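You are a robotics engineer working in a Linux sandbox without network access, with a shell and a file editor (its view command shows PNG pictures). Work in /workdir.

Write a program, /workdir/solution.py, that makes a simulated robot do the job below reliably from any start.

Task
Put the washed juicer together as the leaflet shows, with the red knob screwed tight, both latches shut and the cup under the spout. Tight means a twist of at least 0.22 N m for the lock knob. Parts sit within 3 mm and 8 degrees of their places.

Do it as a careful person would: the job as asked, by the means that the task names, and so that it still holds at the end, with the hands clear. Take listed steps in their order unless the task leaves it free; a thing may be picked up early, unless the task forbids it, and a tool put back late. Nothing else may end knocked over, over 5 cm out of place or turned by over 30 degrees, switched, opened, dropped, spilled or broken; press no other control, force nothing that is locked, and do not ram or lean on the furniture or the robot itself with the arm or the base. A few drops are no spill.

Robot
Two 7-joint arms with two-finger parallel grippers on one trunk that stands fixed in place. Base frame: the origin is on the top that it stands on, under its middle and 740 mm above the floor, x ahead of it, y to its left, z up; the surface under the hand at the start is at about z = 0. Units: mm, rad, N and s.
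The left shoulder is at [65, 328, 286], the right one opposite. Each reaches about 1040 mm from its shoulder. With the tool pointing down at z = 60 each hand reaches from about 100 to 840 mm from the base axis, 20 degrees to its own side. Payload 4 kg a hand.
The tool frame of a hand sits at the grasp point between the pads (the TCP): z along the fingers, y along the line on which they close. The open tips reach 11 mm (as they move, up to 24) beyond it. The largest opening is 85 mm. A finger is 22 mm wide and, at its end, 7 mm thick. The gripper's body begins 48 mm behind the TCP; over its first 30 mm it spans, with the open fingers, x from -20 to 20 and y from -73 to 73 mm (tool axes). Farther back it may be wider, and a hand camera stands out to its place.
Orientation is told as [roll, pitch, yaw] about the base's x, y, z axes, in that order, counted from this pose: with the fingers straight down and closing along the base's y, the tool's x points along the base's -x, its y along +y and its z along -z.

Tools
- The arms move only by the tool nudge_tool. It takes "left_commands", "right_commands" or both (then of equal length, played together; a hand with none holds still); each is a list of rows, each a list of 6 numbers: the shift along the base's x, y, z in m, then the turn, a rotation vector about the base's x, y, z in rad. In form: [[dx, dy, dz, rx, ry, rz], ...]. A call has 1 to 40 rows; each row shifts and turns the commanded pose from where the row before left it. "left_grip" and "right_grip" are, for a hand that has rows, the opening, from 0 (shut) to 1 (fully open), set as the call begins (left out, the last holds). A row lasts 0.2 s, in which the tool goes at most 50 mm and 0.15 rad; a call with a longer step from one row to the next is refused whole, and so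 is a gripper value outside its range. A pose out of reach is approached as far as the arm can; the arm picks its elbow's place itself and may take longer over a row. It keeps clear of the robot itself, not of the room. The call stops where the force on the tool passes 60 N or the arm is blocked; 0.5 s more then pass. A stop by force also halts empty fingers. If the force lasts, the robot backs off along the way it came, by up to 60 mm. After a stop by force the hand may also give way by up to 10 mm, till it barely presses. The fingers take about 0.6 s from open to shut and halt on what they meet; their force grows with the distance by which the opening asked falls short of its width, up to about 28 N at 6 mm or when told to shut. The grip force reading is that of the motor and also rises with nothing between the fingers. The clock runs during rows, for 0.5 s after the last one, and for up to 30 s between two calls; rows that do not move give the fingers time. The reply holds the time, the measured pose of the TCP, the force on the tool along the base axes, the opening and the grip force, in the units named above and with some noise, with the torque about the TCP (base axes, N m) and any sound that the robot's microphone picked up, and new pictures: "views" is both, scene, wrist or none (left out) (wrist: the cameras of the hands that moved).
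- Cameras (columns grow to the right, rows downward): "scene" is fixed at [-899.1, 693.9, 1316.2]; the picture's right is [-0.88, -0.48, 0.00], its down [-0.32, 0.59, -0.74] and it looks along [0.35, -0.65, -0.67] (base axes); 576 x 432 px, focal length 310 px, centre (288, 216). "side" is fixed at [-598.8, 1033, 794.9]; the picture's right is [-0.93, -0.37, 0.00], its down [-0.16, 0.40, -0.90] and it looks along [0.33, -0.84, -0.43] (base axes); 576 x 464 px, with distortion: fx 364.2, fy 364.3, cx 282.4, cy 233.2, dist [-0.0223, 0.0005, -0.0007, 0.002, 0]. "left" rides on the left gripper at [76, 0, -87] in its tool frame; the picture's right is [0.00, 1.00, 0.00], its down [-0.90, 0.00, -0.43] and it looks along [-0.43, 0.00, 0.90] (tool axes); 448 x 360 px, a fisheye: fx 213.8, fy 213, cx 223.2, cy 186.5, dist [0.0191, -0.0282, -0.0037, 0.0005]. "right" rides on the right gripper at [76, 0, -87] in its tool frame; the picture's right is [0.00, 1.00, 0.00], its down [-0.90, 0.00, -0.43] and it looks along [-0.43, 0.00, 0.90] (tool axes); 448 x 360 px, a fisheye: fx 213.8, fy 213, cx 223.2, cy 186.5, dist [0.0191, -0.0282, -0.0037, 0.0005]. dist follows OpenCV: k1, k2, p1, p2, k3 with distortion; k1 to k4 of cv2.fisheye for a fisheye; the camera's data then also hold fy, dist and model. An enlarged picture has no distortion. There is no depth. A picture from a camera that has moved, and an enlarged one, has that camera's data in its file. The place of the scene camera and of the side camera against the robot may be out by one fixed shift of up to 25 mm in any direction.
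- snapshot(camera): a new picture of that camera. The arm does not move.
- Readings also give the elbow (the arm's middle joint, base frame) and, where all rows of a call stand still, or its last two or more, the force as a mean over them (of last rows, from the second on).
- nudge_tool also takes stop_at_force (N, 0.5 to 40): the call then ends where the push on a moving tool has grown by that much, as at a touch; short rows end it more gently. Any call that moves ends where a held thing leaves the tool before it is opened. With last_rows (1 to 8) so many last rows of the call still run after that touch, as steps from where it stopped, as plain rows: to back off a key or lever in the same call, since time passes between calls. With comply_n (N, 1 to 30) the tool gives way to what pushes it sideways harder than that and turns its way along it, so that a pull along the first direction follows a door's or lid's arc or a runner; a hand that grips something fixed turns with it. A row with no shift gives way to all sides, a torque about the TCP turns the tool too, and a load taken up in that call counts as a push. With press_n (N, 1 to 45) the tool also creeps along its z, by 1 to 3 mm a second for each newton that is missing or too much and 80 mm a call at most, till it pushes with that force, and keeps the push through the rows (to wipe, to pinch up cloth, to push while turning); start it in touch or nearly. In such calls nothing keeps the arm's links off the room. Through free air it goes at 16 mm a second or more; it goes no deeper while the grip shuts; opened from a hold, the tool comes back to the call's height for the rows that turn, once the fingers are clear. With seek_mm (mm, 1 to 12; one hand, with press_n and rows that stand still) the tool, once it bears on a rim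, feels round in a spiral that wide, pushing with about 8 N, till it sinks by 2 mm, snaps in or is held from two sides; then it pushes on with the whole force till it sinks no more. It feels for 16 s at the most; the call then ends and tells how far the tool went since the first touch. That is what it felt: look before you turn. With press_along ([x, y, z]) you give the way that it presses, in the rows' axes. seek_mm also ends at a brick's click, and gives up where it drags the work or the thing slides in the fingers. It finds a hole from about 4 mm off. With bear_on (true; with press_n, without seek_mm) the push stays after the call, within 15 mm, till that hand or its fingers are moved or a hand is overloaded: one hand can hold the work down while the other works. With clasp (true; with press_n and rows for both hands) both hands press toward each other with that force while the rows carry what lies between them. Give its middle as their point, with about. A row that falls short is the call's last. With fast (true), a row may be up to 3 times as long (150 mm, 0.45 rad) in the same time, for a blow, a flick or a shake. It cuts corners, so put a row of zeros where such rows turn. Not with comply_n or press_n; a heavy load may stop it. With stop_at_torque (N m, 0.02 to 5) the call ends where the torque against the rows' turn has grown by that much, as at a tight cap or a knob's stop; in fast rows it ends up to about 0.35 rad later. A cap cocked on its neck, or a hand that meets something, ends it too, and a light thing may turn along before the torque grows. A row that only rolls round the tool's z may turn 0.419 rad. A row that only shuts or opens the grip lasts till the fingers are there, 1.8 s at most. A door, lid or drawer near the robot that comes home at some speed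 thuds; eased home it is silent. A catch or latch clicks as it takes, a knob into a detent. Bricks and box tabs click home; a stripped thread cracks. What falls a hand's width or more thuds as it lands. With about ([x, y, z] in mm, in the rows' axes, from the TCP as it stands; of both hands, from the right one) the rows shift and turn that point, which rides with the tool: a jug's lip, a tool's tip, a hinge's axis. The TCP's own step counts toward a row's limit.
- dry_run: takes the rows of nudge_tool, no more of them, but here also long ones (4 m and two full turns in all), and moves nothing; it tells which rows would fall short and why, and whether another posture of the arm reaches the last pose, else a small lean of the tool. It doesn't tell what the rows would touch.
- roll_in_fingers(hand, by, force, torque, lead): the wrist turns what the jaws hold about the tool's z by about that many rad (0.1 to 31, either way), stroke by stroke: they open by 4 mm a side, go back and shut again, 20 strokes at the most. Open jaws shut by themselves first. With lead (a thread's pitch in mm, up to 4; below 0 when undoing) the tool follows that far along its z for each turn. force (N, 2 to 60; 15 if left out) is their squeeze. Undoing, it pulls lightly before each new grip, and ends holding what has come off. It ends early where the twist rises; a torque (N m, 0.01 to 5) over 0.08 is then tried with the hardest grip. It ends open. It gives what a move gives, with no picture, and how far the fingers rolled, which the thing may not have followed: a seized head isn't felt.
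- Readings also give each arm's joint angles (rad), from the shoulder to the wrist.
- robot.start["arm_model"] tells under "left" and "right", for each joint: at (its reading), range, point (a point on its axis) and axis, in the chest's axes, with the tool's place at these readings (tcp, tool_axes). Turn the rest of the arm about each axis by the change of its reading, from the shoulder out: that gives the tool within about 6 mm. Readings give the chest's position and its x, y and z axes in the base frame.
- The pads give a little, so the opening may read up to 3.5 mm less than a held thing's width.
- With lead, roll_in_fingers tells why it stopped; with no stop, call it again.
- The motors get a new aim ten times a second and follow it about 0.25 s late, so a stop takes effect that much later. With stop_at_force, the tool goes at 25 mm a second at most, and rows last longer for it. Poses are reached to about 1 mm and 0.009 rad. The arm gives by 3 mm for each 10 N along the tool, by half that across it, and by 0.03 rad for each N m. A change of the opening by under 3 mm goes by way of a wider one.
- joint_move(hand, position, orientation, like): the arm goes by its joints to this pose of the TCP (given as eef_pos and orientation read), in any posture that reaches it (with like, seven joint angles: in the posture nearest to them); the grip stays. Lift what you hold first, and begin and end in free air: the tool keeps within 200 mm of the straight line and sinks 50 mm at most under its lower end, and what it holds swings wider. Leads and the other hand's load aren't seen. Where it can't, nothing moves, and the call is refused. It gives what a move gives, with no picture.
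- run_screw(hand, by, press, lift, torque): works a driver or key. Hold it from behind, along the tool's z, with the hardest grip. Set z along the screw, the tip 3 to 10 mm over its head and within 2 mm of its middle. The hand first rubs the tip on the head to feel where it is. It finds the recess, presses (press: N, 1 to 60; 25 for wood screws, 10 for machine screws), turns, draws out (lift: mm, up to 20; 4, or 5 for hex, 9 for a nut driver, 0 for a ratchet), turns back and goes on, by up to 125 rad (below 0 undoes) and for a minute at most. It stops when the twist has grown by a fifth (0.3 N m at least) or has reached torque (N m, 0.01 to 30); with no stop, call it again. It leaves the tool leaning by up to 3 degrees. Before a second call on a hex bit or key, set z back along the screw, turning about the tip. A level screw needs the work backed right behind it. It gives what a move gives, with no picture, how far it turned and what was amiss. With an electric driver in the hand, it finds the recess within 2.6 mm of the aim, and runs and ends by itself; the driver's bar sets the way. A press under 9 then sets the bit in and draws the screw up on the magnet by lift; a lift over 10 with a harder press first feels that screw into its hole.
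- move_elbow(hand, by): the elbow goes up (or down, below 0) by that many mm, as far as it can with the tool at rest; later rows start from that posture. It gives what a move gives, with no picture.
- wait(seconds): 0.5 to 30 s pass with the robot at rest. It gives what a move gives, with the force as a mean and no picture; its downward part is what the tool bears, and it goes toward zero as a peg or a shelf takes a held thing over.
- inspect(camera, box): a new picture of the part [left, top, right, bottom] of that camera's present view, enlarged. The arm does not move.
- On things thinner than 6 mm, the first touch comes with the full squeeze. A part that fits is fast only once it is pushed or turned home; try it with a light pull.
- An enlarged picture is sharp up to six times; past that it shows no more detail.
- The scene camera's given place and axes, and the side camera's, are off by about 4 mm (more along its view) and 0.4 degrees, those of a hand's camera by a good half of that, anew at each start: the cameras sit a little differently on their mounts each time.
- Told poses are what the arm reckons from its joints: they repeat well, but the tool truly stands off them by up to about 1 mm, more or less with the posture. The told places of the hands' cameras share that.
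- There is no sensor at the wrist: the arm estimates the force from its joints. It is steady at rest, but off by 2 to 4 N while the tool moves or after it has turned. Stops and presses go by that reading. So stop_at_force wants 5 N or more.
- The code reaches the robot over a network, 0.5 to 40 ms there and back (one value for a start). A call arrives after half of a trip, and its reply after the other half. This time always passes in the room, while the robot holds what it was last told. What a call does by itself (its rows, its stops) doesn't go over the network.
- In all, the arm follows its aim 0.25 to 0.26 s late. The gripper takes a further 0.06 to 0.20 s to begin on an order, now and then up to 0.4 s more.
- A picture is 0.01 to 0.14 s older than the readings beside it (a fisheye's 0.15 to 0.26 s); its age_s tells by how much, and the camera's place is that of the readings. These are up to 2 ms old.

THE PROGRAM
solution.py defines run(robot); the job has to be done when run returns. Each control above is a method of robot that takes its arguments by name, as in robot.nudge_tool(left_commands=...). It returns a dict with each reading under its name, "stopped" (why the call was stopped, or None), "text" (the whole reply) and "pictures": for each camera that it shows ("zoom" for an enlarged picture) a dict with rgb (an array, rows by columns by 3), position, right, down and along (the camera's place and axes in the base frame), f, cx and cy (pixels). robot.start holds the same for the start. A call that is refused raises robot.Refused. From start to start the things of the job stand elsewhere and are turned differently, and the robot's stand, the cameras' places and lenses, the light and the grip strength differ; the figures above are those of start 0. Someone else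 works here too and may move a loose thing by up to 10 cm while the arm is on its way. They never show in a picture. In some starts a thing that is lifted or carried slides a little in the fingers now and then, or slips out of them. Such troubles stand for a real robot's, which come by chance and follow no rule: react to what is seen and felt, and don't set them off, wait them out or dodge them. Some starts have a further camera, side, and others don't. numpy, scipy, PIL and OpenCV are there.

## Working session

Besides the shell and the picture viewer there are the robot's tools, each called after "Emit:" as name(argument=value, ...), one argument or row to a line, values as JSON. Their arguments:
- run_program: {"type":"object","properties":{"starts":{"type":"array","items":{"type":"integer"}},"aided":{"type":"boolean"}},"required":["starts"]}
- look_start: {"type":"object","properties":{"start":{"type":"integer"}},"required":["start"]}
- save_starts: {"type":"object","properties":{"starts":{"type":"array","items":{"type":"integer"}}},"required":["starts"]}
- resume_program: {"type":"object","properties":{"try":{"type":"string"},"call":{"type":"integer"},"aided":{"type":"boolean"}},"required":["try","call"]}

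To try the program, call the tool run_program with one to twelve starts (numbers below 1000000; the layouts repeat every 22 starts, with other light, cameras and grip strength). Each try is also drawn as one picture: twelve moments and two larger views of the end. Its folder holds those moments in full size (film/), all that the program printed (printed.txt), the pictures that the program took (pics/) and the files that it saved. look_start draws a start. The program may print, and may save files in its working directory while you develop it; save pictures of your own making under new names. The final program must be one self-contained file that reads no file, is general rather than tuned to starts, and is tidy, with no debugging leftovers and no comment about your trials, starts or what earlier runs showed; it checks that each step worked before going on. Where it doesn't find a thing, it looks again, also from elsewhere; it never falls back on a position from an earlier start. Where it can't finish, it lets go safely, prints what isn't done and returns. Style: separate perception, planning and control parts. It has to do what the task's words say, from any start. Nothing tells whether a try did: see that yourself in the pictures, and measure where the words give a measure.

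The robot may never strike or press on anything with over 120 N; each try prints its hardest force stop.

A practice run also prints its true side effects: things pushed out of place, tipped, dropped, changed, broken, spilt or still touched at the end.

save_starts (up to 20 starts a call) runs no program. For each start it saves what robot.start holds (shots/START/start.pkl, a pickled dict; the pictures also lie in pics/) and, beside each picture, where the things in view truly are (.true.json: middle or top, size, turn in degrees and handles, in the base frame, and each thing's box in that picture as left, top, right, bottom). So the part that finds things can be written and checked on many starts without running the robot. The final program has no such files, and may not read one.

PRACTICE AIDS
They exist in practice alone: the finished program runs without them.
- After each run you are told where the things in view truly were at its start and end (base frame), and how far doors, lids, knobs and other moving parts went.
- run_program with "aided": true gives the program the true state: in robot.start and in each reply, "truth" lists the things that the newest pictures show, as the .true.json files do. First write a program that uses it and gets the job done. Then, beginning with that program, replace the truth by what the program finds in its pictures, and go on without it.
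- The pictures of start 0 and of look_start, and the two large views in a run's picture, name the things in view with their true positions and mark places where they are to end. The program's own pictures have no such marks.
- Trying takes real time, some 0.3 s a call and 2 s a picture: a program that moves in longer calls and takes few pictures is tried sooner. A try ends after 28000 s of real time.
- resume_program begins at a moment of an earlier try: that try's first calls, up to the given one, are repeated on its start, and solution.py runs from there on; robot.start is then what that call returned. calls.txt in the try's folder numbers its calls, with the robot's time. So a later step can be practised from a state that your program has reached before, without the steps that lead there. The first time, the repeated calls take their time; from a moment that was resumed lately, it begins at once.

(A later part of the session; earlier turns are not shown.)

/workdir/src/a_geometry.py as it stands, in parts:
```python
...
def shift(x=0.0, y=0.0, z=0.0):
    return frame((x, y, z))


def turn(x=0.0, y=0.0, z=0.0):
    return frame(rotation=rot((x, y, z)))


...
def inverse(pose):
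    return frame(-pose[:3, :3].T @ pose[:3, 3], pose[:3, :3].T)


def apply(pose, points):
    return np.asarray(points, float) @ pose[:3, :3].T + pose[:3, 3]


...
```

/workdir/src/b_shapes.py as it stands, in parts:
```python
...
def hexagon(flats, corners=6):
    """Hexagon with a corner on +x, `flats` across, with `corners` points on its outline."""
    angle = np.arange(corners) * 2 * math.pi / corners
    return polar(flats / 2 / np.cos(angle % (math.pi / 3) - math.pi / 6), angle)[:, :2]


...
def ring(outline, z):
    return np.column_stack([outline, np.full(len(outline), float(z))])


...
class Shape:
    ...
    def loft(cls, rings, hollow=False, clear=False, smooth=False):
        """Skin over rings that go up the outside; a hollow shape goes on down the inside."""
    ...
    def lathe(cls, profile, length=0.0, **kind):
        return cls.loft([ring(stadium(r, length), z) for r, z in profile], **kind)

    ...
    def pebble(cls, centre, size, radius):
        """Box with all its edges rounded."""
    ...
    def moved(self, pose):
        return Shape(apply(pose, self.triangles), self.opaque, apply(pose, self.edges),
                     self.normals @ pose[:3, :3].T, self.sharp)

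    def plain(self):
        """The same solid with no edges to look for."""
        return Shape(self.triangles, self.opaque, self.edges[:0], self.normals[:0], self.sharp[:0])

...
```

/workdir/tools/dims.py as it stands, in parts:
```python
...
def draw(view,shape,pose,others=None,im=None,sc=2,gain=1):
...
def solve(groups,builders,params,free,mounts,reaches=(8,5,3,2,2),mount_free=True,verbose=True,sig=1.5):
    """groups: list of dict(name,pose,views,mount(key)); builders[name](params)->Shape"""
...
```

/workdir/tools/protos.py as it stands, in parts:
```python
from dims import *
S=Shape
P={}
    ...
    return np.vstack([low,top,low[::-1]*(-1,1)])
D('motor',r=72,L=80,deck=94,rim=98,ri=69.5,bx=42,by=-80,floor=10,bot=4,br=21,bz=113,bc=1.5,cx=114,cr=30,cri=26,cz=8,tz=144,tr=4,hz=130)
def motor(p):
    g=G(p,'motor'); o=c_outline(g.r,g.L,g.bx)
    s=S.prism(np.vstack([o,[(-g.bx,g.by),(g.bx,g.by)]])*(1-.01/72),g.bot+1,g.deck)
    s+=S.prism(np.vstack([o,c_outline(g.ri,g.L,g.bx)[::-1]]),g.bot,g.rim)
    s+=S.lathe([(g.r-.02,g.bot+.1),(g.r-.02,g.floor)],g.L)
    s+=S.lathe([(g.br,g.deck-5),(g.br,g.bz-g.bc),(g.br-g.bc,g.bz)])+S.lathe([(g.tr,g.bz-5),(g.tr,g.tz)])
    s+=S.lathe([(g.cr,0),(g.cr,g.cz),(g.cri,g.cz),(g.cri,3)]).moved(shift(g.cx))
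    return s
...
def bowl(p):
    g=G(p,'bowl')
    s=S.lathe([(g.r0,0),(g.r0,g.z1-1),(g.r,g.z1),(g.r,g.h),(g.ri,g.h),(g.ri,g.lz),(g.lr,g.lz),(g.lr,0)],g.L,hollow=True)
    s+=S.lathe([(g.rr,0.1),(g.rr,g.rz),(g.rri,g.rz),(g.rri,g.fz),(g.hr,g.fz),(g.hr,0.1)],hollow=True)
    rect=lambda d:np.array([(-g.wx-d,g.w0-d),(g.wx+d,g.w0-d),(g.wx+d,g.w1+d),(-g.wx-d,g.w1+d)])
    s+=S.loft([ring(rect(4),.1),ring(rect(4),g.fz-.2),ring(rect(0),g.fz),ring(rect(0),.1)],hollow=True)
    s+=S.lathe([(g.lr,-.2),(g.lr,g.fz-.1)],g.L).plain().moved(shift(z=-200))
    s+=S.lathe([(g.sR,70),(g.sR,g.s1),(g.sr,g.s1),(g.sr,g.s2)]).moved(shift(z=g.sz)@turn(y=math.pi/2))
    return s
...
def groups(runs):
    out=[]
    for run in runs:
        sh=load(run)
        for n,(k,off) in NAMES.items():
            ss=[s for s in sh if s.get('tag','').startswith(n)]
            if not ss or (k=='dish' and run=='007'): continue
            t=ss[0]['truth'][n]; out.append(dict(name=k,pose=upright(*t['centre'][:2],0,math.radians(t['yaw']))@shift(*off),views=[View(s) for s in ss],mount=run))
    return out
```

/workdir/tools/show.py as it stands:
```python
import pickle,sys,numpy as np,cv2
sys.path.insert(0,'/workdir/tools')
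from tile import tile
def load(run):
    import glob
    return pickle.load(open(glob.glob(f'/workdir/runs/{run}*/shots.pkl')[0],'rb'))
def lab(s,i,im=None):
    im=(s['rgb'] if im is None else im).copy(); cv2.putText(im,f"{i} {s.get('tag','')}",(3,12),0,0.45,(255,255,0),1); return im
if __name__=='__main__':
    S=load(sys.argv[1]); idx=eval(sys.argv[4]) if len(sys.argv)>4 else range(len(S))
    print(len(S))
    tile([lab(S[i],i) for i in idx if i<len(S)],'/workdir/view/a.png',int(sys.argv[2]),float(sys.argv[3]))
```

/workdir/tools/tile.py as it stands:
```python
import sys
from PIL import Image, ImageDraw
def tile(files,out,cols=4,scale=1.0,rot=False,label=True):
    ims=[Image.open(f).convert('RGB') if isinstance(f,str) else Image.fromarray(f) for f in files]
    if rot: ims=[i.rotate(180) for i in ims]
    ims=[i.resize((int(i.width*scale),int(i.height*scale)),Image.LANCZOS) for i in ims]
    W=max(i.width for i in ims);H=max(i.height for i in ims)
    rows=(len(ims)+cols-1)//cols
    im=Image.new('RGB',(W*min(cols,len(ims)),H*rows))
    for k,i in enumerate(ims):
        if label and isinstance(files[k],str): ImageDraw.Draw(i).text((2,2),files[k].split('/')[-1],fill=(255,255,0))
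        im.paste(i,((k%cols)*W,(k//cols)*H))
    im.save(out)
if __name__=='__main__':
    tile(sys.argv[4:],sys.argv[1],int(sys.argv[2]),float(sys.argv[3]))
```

View /workdir/view/a.png

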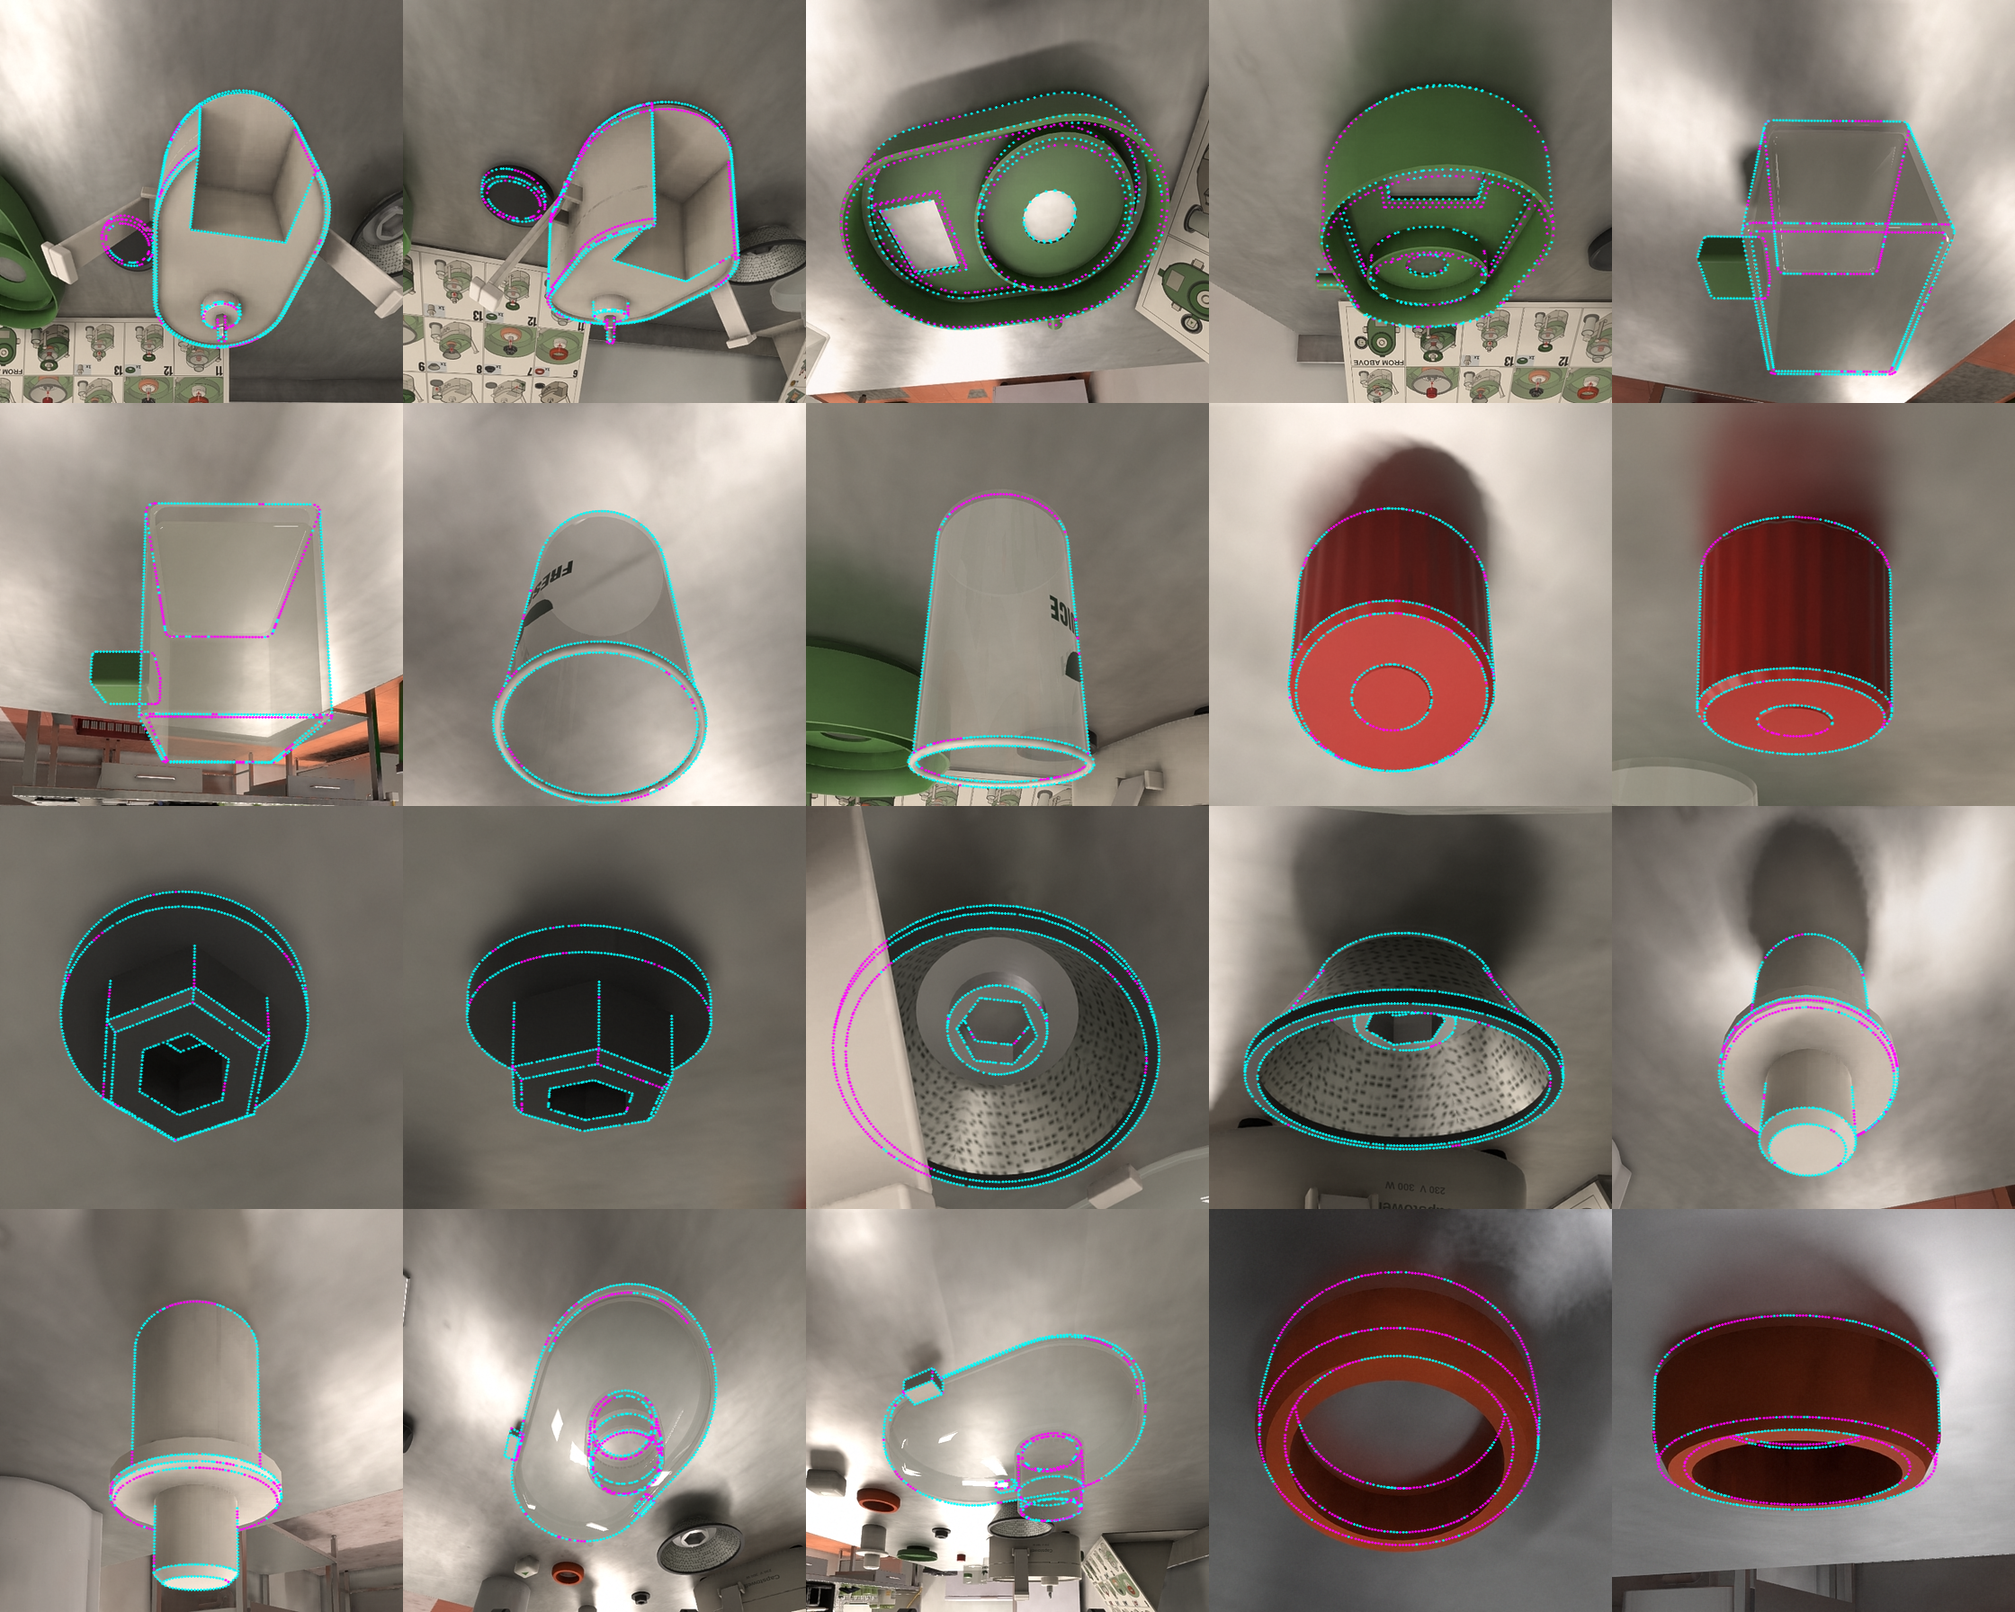

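```bash
cd /workdir
cd tools; python3 - <<'E'
from show import *
ims=[]
for r in ('009_start7/','009_start13/','009_start18/','009_start3/','009_start9/'):
    S=pickle.load(open('/workdir/runs/'+r+'shots.pkl','rb'))
    print(r,[(i,s['tag'][-6:]) for i,s in enumerate(S) if i>=18])
    for i in {'009_start7/':(18,19,21,23,24,25,28,29),'009_start13/':(19,21,24,28),'009_start18/':(19,22,25),'009_start3/':(18,19,21,22,25)}.get(r,()):
        if i<len(S): ims.append(lab(S[i],r[9:]+str(i),np.ascontiguousarray(S[i]['rgb'][::-1,::-1])))
tile(ims,'/workdir/view/a.png',5,0.85)
E
```

```text
009_start7/ [(18, '80 180'), (19, '55 180'), (20, '55 100'), (21, '25 260'), (22, '25 100'), (23, ' 70 60'), (24, '35 100'), (25, '35 340'), (26, 't 60 0'), (27, '45 280'), (28, '25 260'), (29, '25 120')]
009_start13/ [(18, '80 260'), (19, '55 260'), (20, '55 180'), (21, '25 100'), (22, '25 260'), (23, '70 180'), (24, '35 160'), (25, '35 240'), (26, '60 240'), (27, '45 240'), (28, '25 280')]
009_start18/ [(18, '80 240'), (19, '55 240'), (20, '55 160'), (21, '25 140'), (22, ' 70 60'), (23, '35 280'), (24, ' 35 20'), (25, ' 60 40'), (26, '30 280'), (27, '45 280'), (28, '25 260'), (29, ' 25 80')]
009_start3/ [(18, '75 160'), (19, '40 160'), (20, ' 40 80'), (21, '15 180'), (22, ' 85 40'), (23, '50 100'), (24, '50 300'), (25, '18 240')]
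009_start9/ [(18, '75 180'), (19, ' 40 80'), (20, 'l 40 0'), (21, '15 260'), (22, '85 260'), (23, '50 240'), (24, '50 160'), (25, '18 200')]
```

View /workdir/view/a.png

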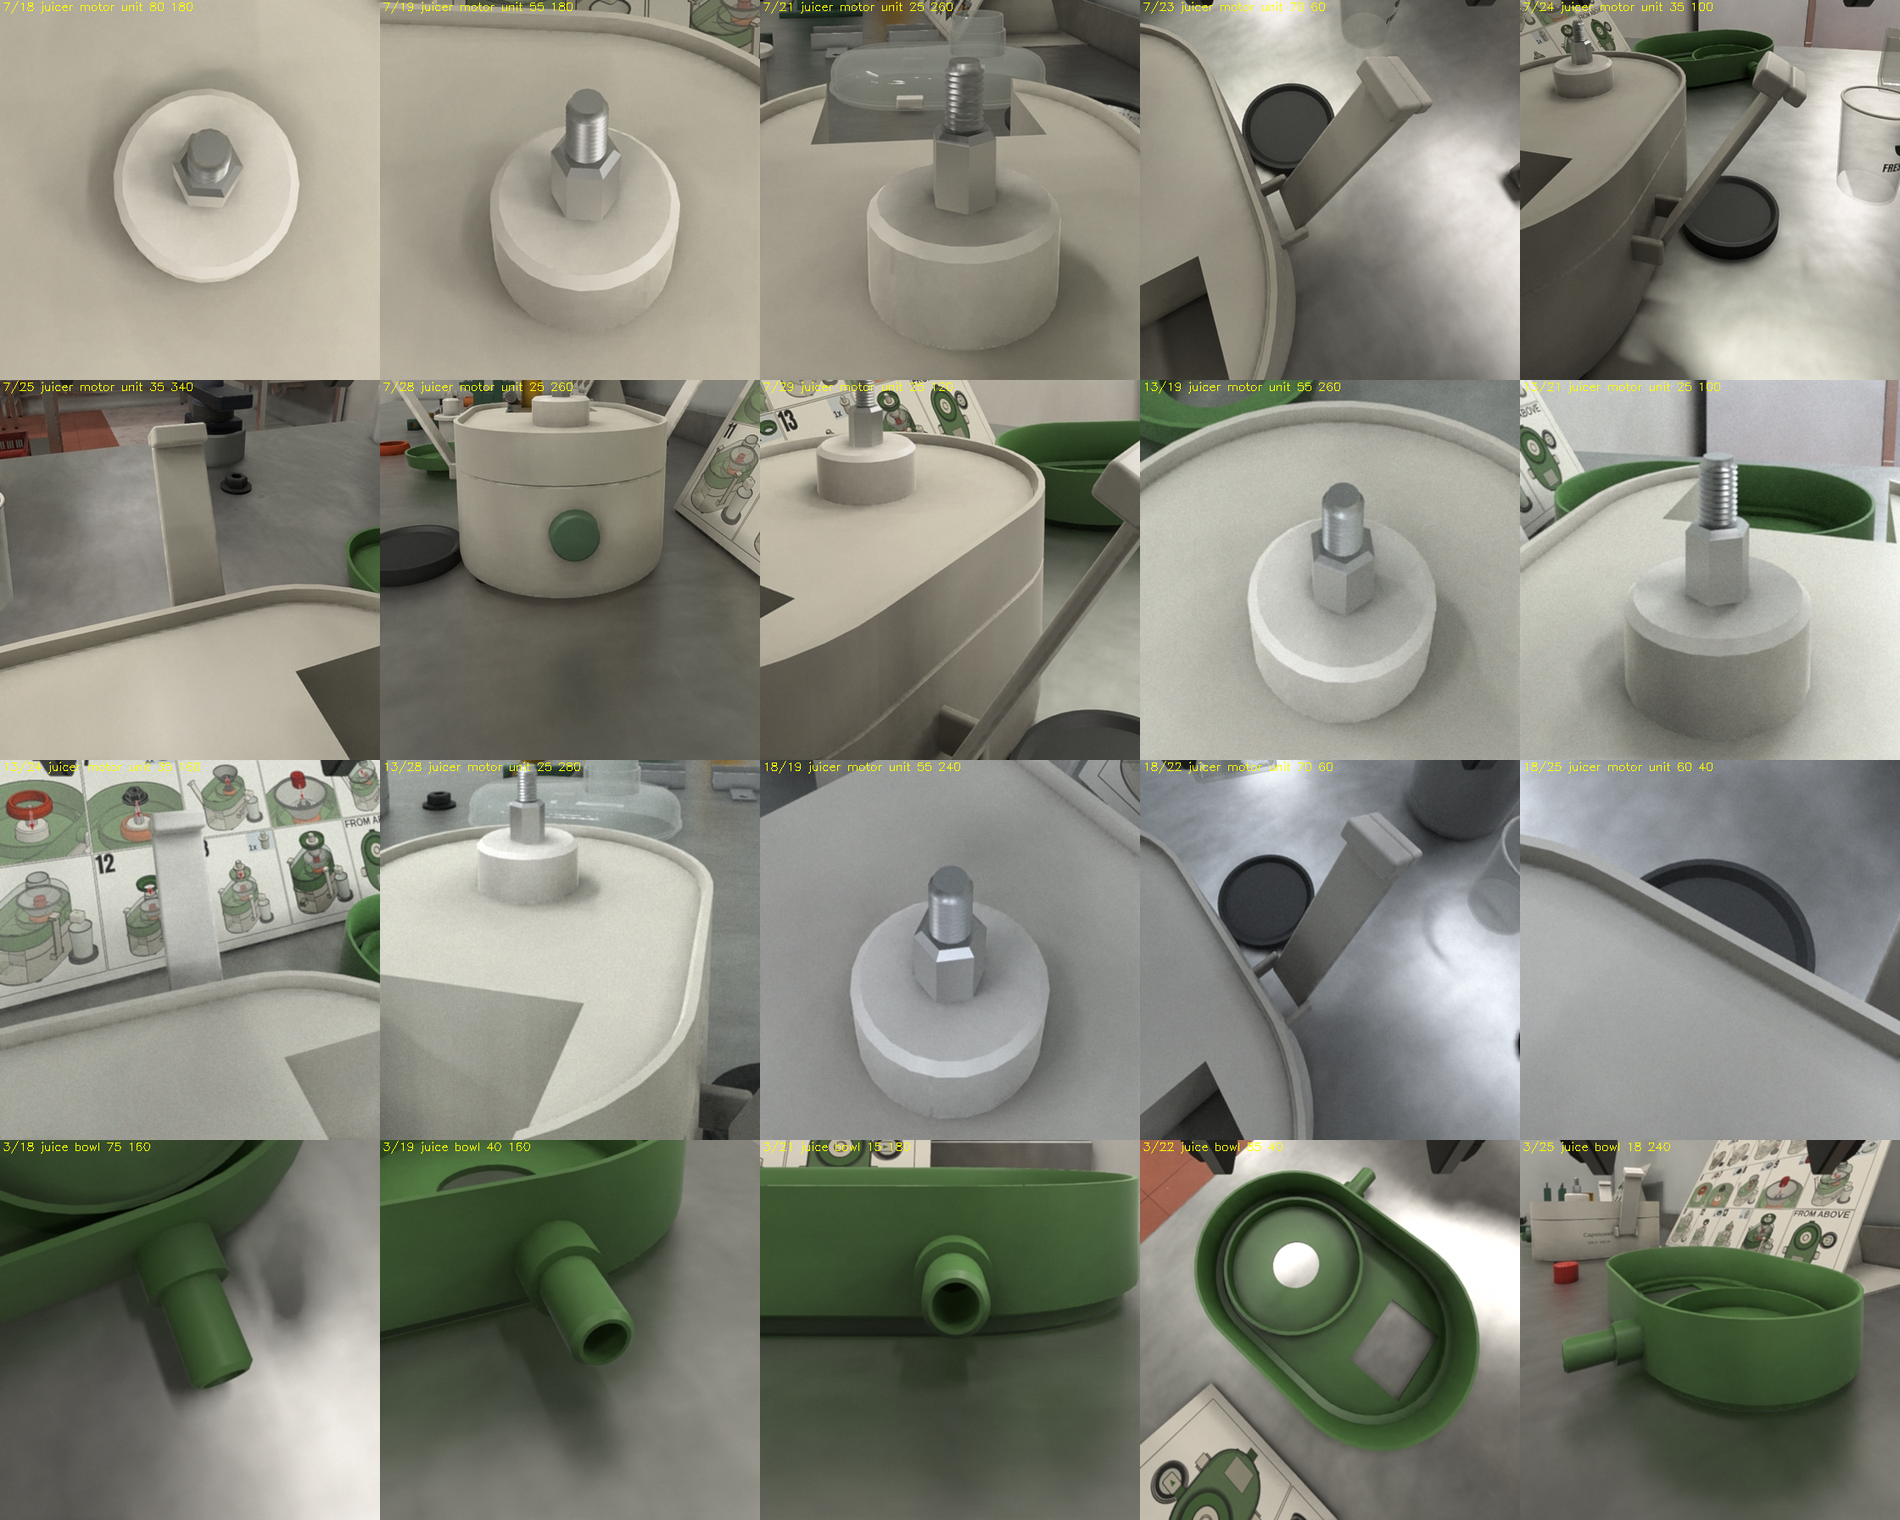

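```bash
cd /workdir/tools; python3 - <<'E'
s=open('protos.py').read()
s=s.replace("tz=144,tr=4,hz=130)","tz=144,tr=4,hz=130,af=12,hc=1,lx=83,ly=-70,lw=14,lt=2.5,lh=106,k0=-10,k1=6,kz0=100,kz1=110,kw=16)")
s=s.replace("""    s+=S.lathe([(g.cr,0),""","""    s+=S.loft([ring(hexagon(g.af),g.bz-3),ring(hexagon(g.af),g.hz-g.hc*1.5),ring(hexagon(g.af-2*g.hc),g.hz)]).moved(turn(z=math.pi/6))
    la=S.box((-g.lt,g.lt),(-g.lw,g.lw),(0,g.kz0+3))+S.pebble(((g.k0+g.k1)/2,0,(g.kz0+g.kz1)/2),(g.k1-g.k0,2*g.kw,g.kz1-g.kz0),1.5)
    for a in (0,math.pi): s+=la.moved(shift(0,g.ly,50)@turn(z=a)@shift(g.lx)@turn(y=math.pi/6))
    s+=S.lathe([(g.cr,0),""")
s=s.replace("    s+=S.lathe([(g.lr,-.2),(g.lr,g.fz-.1)],g.L).plain().moved(shift(z=-200))\n","")
s=s.replace("(g.sr,g.s1),(g.sr,g.s2)]).moved(shift(z=g.sz)@turn(y=math.pi/2))","(g.sr,g.s1),(g.sr,g.s2-2),(g.sr-1,g.s2)]).moved(shift(72,0,g.sz)@turn(y=math.pi/2+g.st/20)@shift(z=-72))").replace("s2=108)","s2=108,st=0)")
s=s.replace("sh=load(run)","sh=pickle.load(open(f'/workdir/runs/{run}/shots.pkl','rb'))").replace("run=='007'","run.startswith('007')").replace("from dims import *","from dims import *\nimport pickle")
open('protos.py','w').write(s)
E
cat > d3.py <<'E'
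from protos import *
_,m0,P2=pickle.load(open('/tmp/gs2.pkl','rb'))
for k,v in P2.items():
    if k.split('.')[0] in('motor',): P[k]=v
runs=['009_start7','009_start13','009_start18','007_start21']
gs=[g for g in groups(runs) if g['name']=='motor']; mounts={r:np.eye(4) for r in runs}; mounts['007_start21']=m0['007']
solve(gs,B,P,[],mounts,reaches=(20,12,8))
free=['motor.'+k for k in 'r L deck rim ri bx by br bz bc cx cr cri cz tz tr hz af hc lx ly lw lt k0 k1 kz0 kz1 kw floor bot'.split()]
solve(gs,B,P,free,mounts,reaches=(8,6,4,3,2))
for g in gs:
    t=[s for s in pickle.load(open(f"/workdir/runs/{g['mount']}/shots.pkl",'rb'))][0]['truth']['juicer motor unit']
    print(np.round(apply(inverse(g['pose']),t['centre']),1))
ims=[draw(gs[0]['views'][i],motor(P),gs[0]['pose'],sc=1) for i in (1,3,5,6,7,10)]
runs=['009_start3','009_start9','009_start12','007_start21']
gs=[g for g in groups(runs) if g['name']=='bowl']; mounts={r:np.eye(4) for r in runs}; mounts['007_start21']=m0['007']
P['bowl.r']=72;P['bowl.ri']=69;P['bowl.r0']=68.7
solve(gs,B,P,[],mounts,reaches=(20,12,8))
free=['bowl.'+k for k in 'r L h ri z1 r0 lr lz fz rr rri rz hr wx w0 w1 sz sr sR s1 s2 st'.split()]
solve(gs,B,P,free,mounts,reaches=(8,6,4,3,2))
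ims+=[draw(gs[0]['views'][i],bowl(P),gs[0]['pose'],sc=1,gain=1.3) for i in (1,2,3,4,5,7)]
tile(ims,'/workdir/view/a.png',4,1)
pickle.dump(P,open('/tmp/P3.pkl','wb'))
E
time python3 d3.py
```

```text
009_start7 [ 3.11 -0.29 -1.35] [ 0.31 -0.01  0.05]
009_start13 [ 2.6   2.7  -2.55] [ 0.32 -0.19  0.14]
009_start18 [1.22 2.56 6.57] [ 0.62  0.02 -0.06]
007_start21 [ 3.56  0.08 -1.52] [ 0.68 -0.05  0.09]
motor.r 72.07(0.07); motor.L 79.81(0.12); motor.deck 95.55(0.13); motor.rim 100.49(0.13); motor.ri 69.45(0.06); motor.bx 41.91(0.05); motor.by -80.04(0.10); motor.br 19.98(0.02); motor.bz 114.54(0.14); motor.bc 2.03(0.01); motor.cx 111.14(0.12); motor.cr 32.74(0.07); motor.cri 26.52(0.08); motor.cz 10.13(0.13); motor.tz 142.62(0.17); motor.tr 3.92(0.02); motor.hz 130.24(0.15); motor.af 12.03(0.03); motor.hc 1.20(0.02); motor.lx 84.13(0.10); motor.ly -68.05(0.09); motor.lw 12.87(0.03); motor.lt 1.30(0.03); motor.k0 -10.28(0.10); motor.k1 4.06(0.21); motor.kz0 101.12(0.20); motor.kz1 110.07(0.21); motor.kw 13.13(0.10); motor.floor 8.62(0.15); motor.bot 8.50(0.13)
009_start7 [ 3.27 -1.87  0.15] [-0.27 -0.02 -0.01]
009_start13 [ 2.05  1.59 -1.84] [-0.2  -0.01  0.11]
009_start18 [1.25 0.9  7.32] [-0.12  0.05 -0.11]
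007_start21 [ 3.34 -0.14 -2.19] [ 0.43 -0.03  0.06]
[ 27.5 -36.9  72. ]
[ 27.7 -36.   72. ]
[ 27.3 -36.8  72. ]
[ 28.3 -36.5  72. ]

009_start3 [-0.14  0.31 -4.56] [0.18 0.75 0.36]
009_start9 [-1.58 -2.74 -2.84] [-0.36  0.83  0.39]
009_start12 [ 1.16 -0.75 -0.39] [-0.11  0.2  -0.22]
007_start21 [ 1.94 -0.49 -1.65] [ 0.35  0.37 -0.11]
bowl.r 71.96(0.10); bowl.L 79.77(0.14); bowl.h 44.83(0.10); bowl.ri 69.82(0.09); bowl.z1 7.79(0.08); bowl.r0 66.09(0.15); bowl.lr 65.99(0.09); bowl.lz 5.65(0.11); bowl.fz 2.93(0.12); bowl.rr 56.68(0.08); bowl.rri 54.22(0.08); bowl.rz 21.88(0.09); bowl.hr 20.88(0.07); bowl.wx 29.99(0.09); bowl.w0 -131.43(0.22); bowl.w1 -84.83(0.16); bowl.sz 14.39(0.12); bowl.sr 7.48(0.04); bowl.sR 10.62(0.06); bowl.s1 83.01(0.13); bowl.s2 107.34(0.16); bowl.st -0.12(0.09)
009_start3 [ 0.39 -1.17 -2.34] [0.   0.49 0.02]
009_start9 [-0.24 -3.   -2.23] [-0.38  0.48  0.12]
009_start12 [ 0.26 -1.6   0.56] [-0.22  0.37 -0.06]
007_start21 [ 2.09 -1.24 -1.91] [0.17 0.26 0.01]
real	1m16.812s
user	1m22.982s
sys	0m5.202s
```

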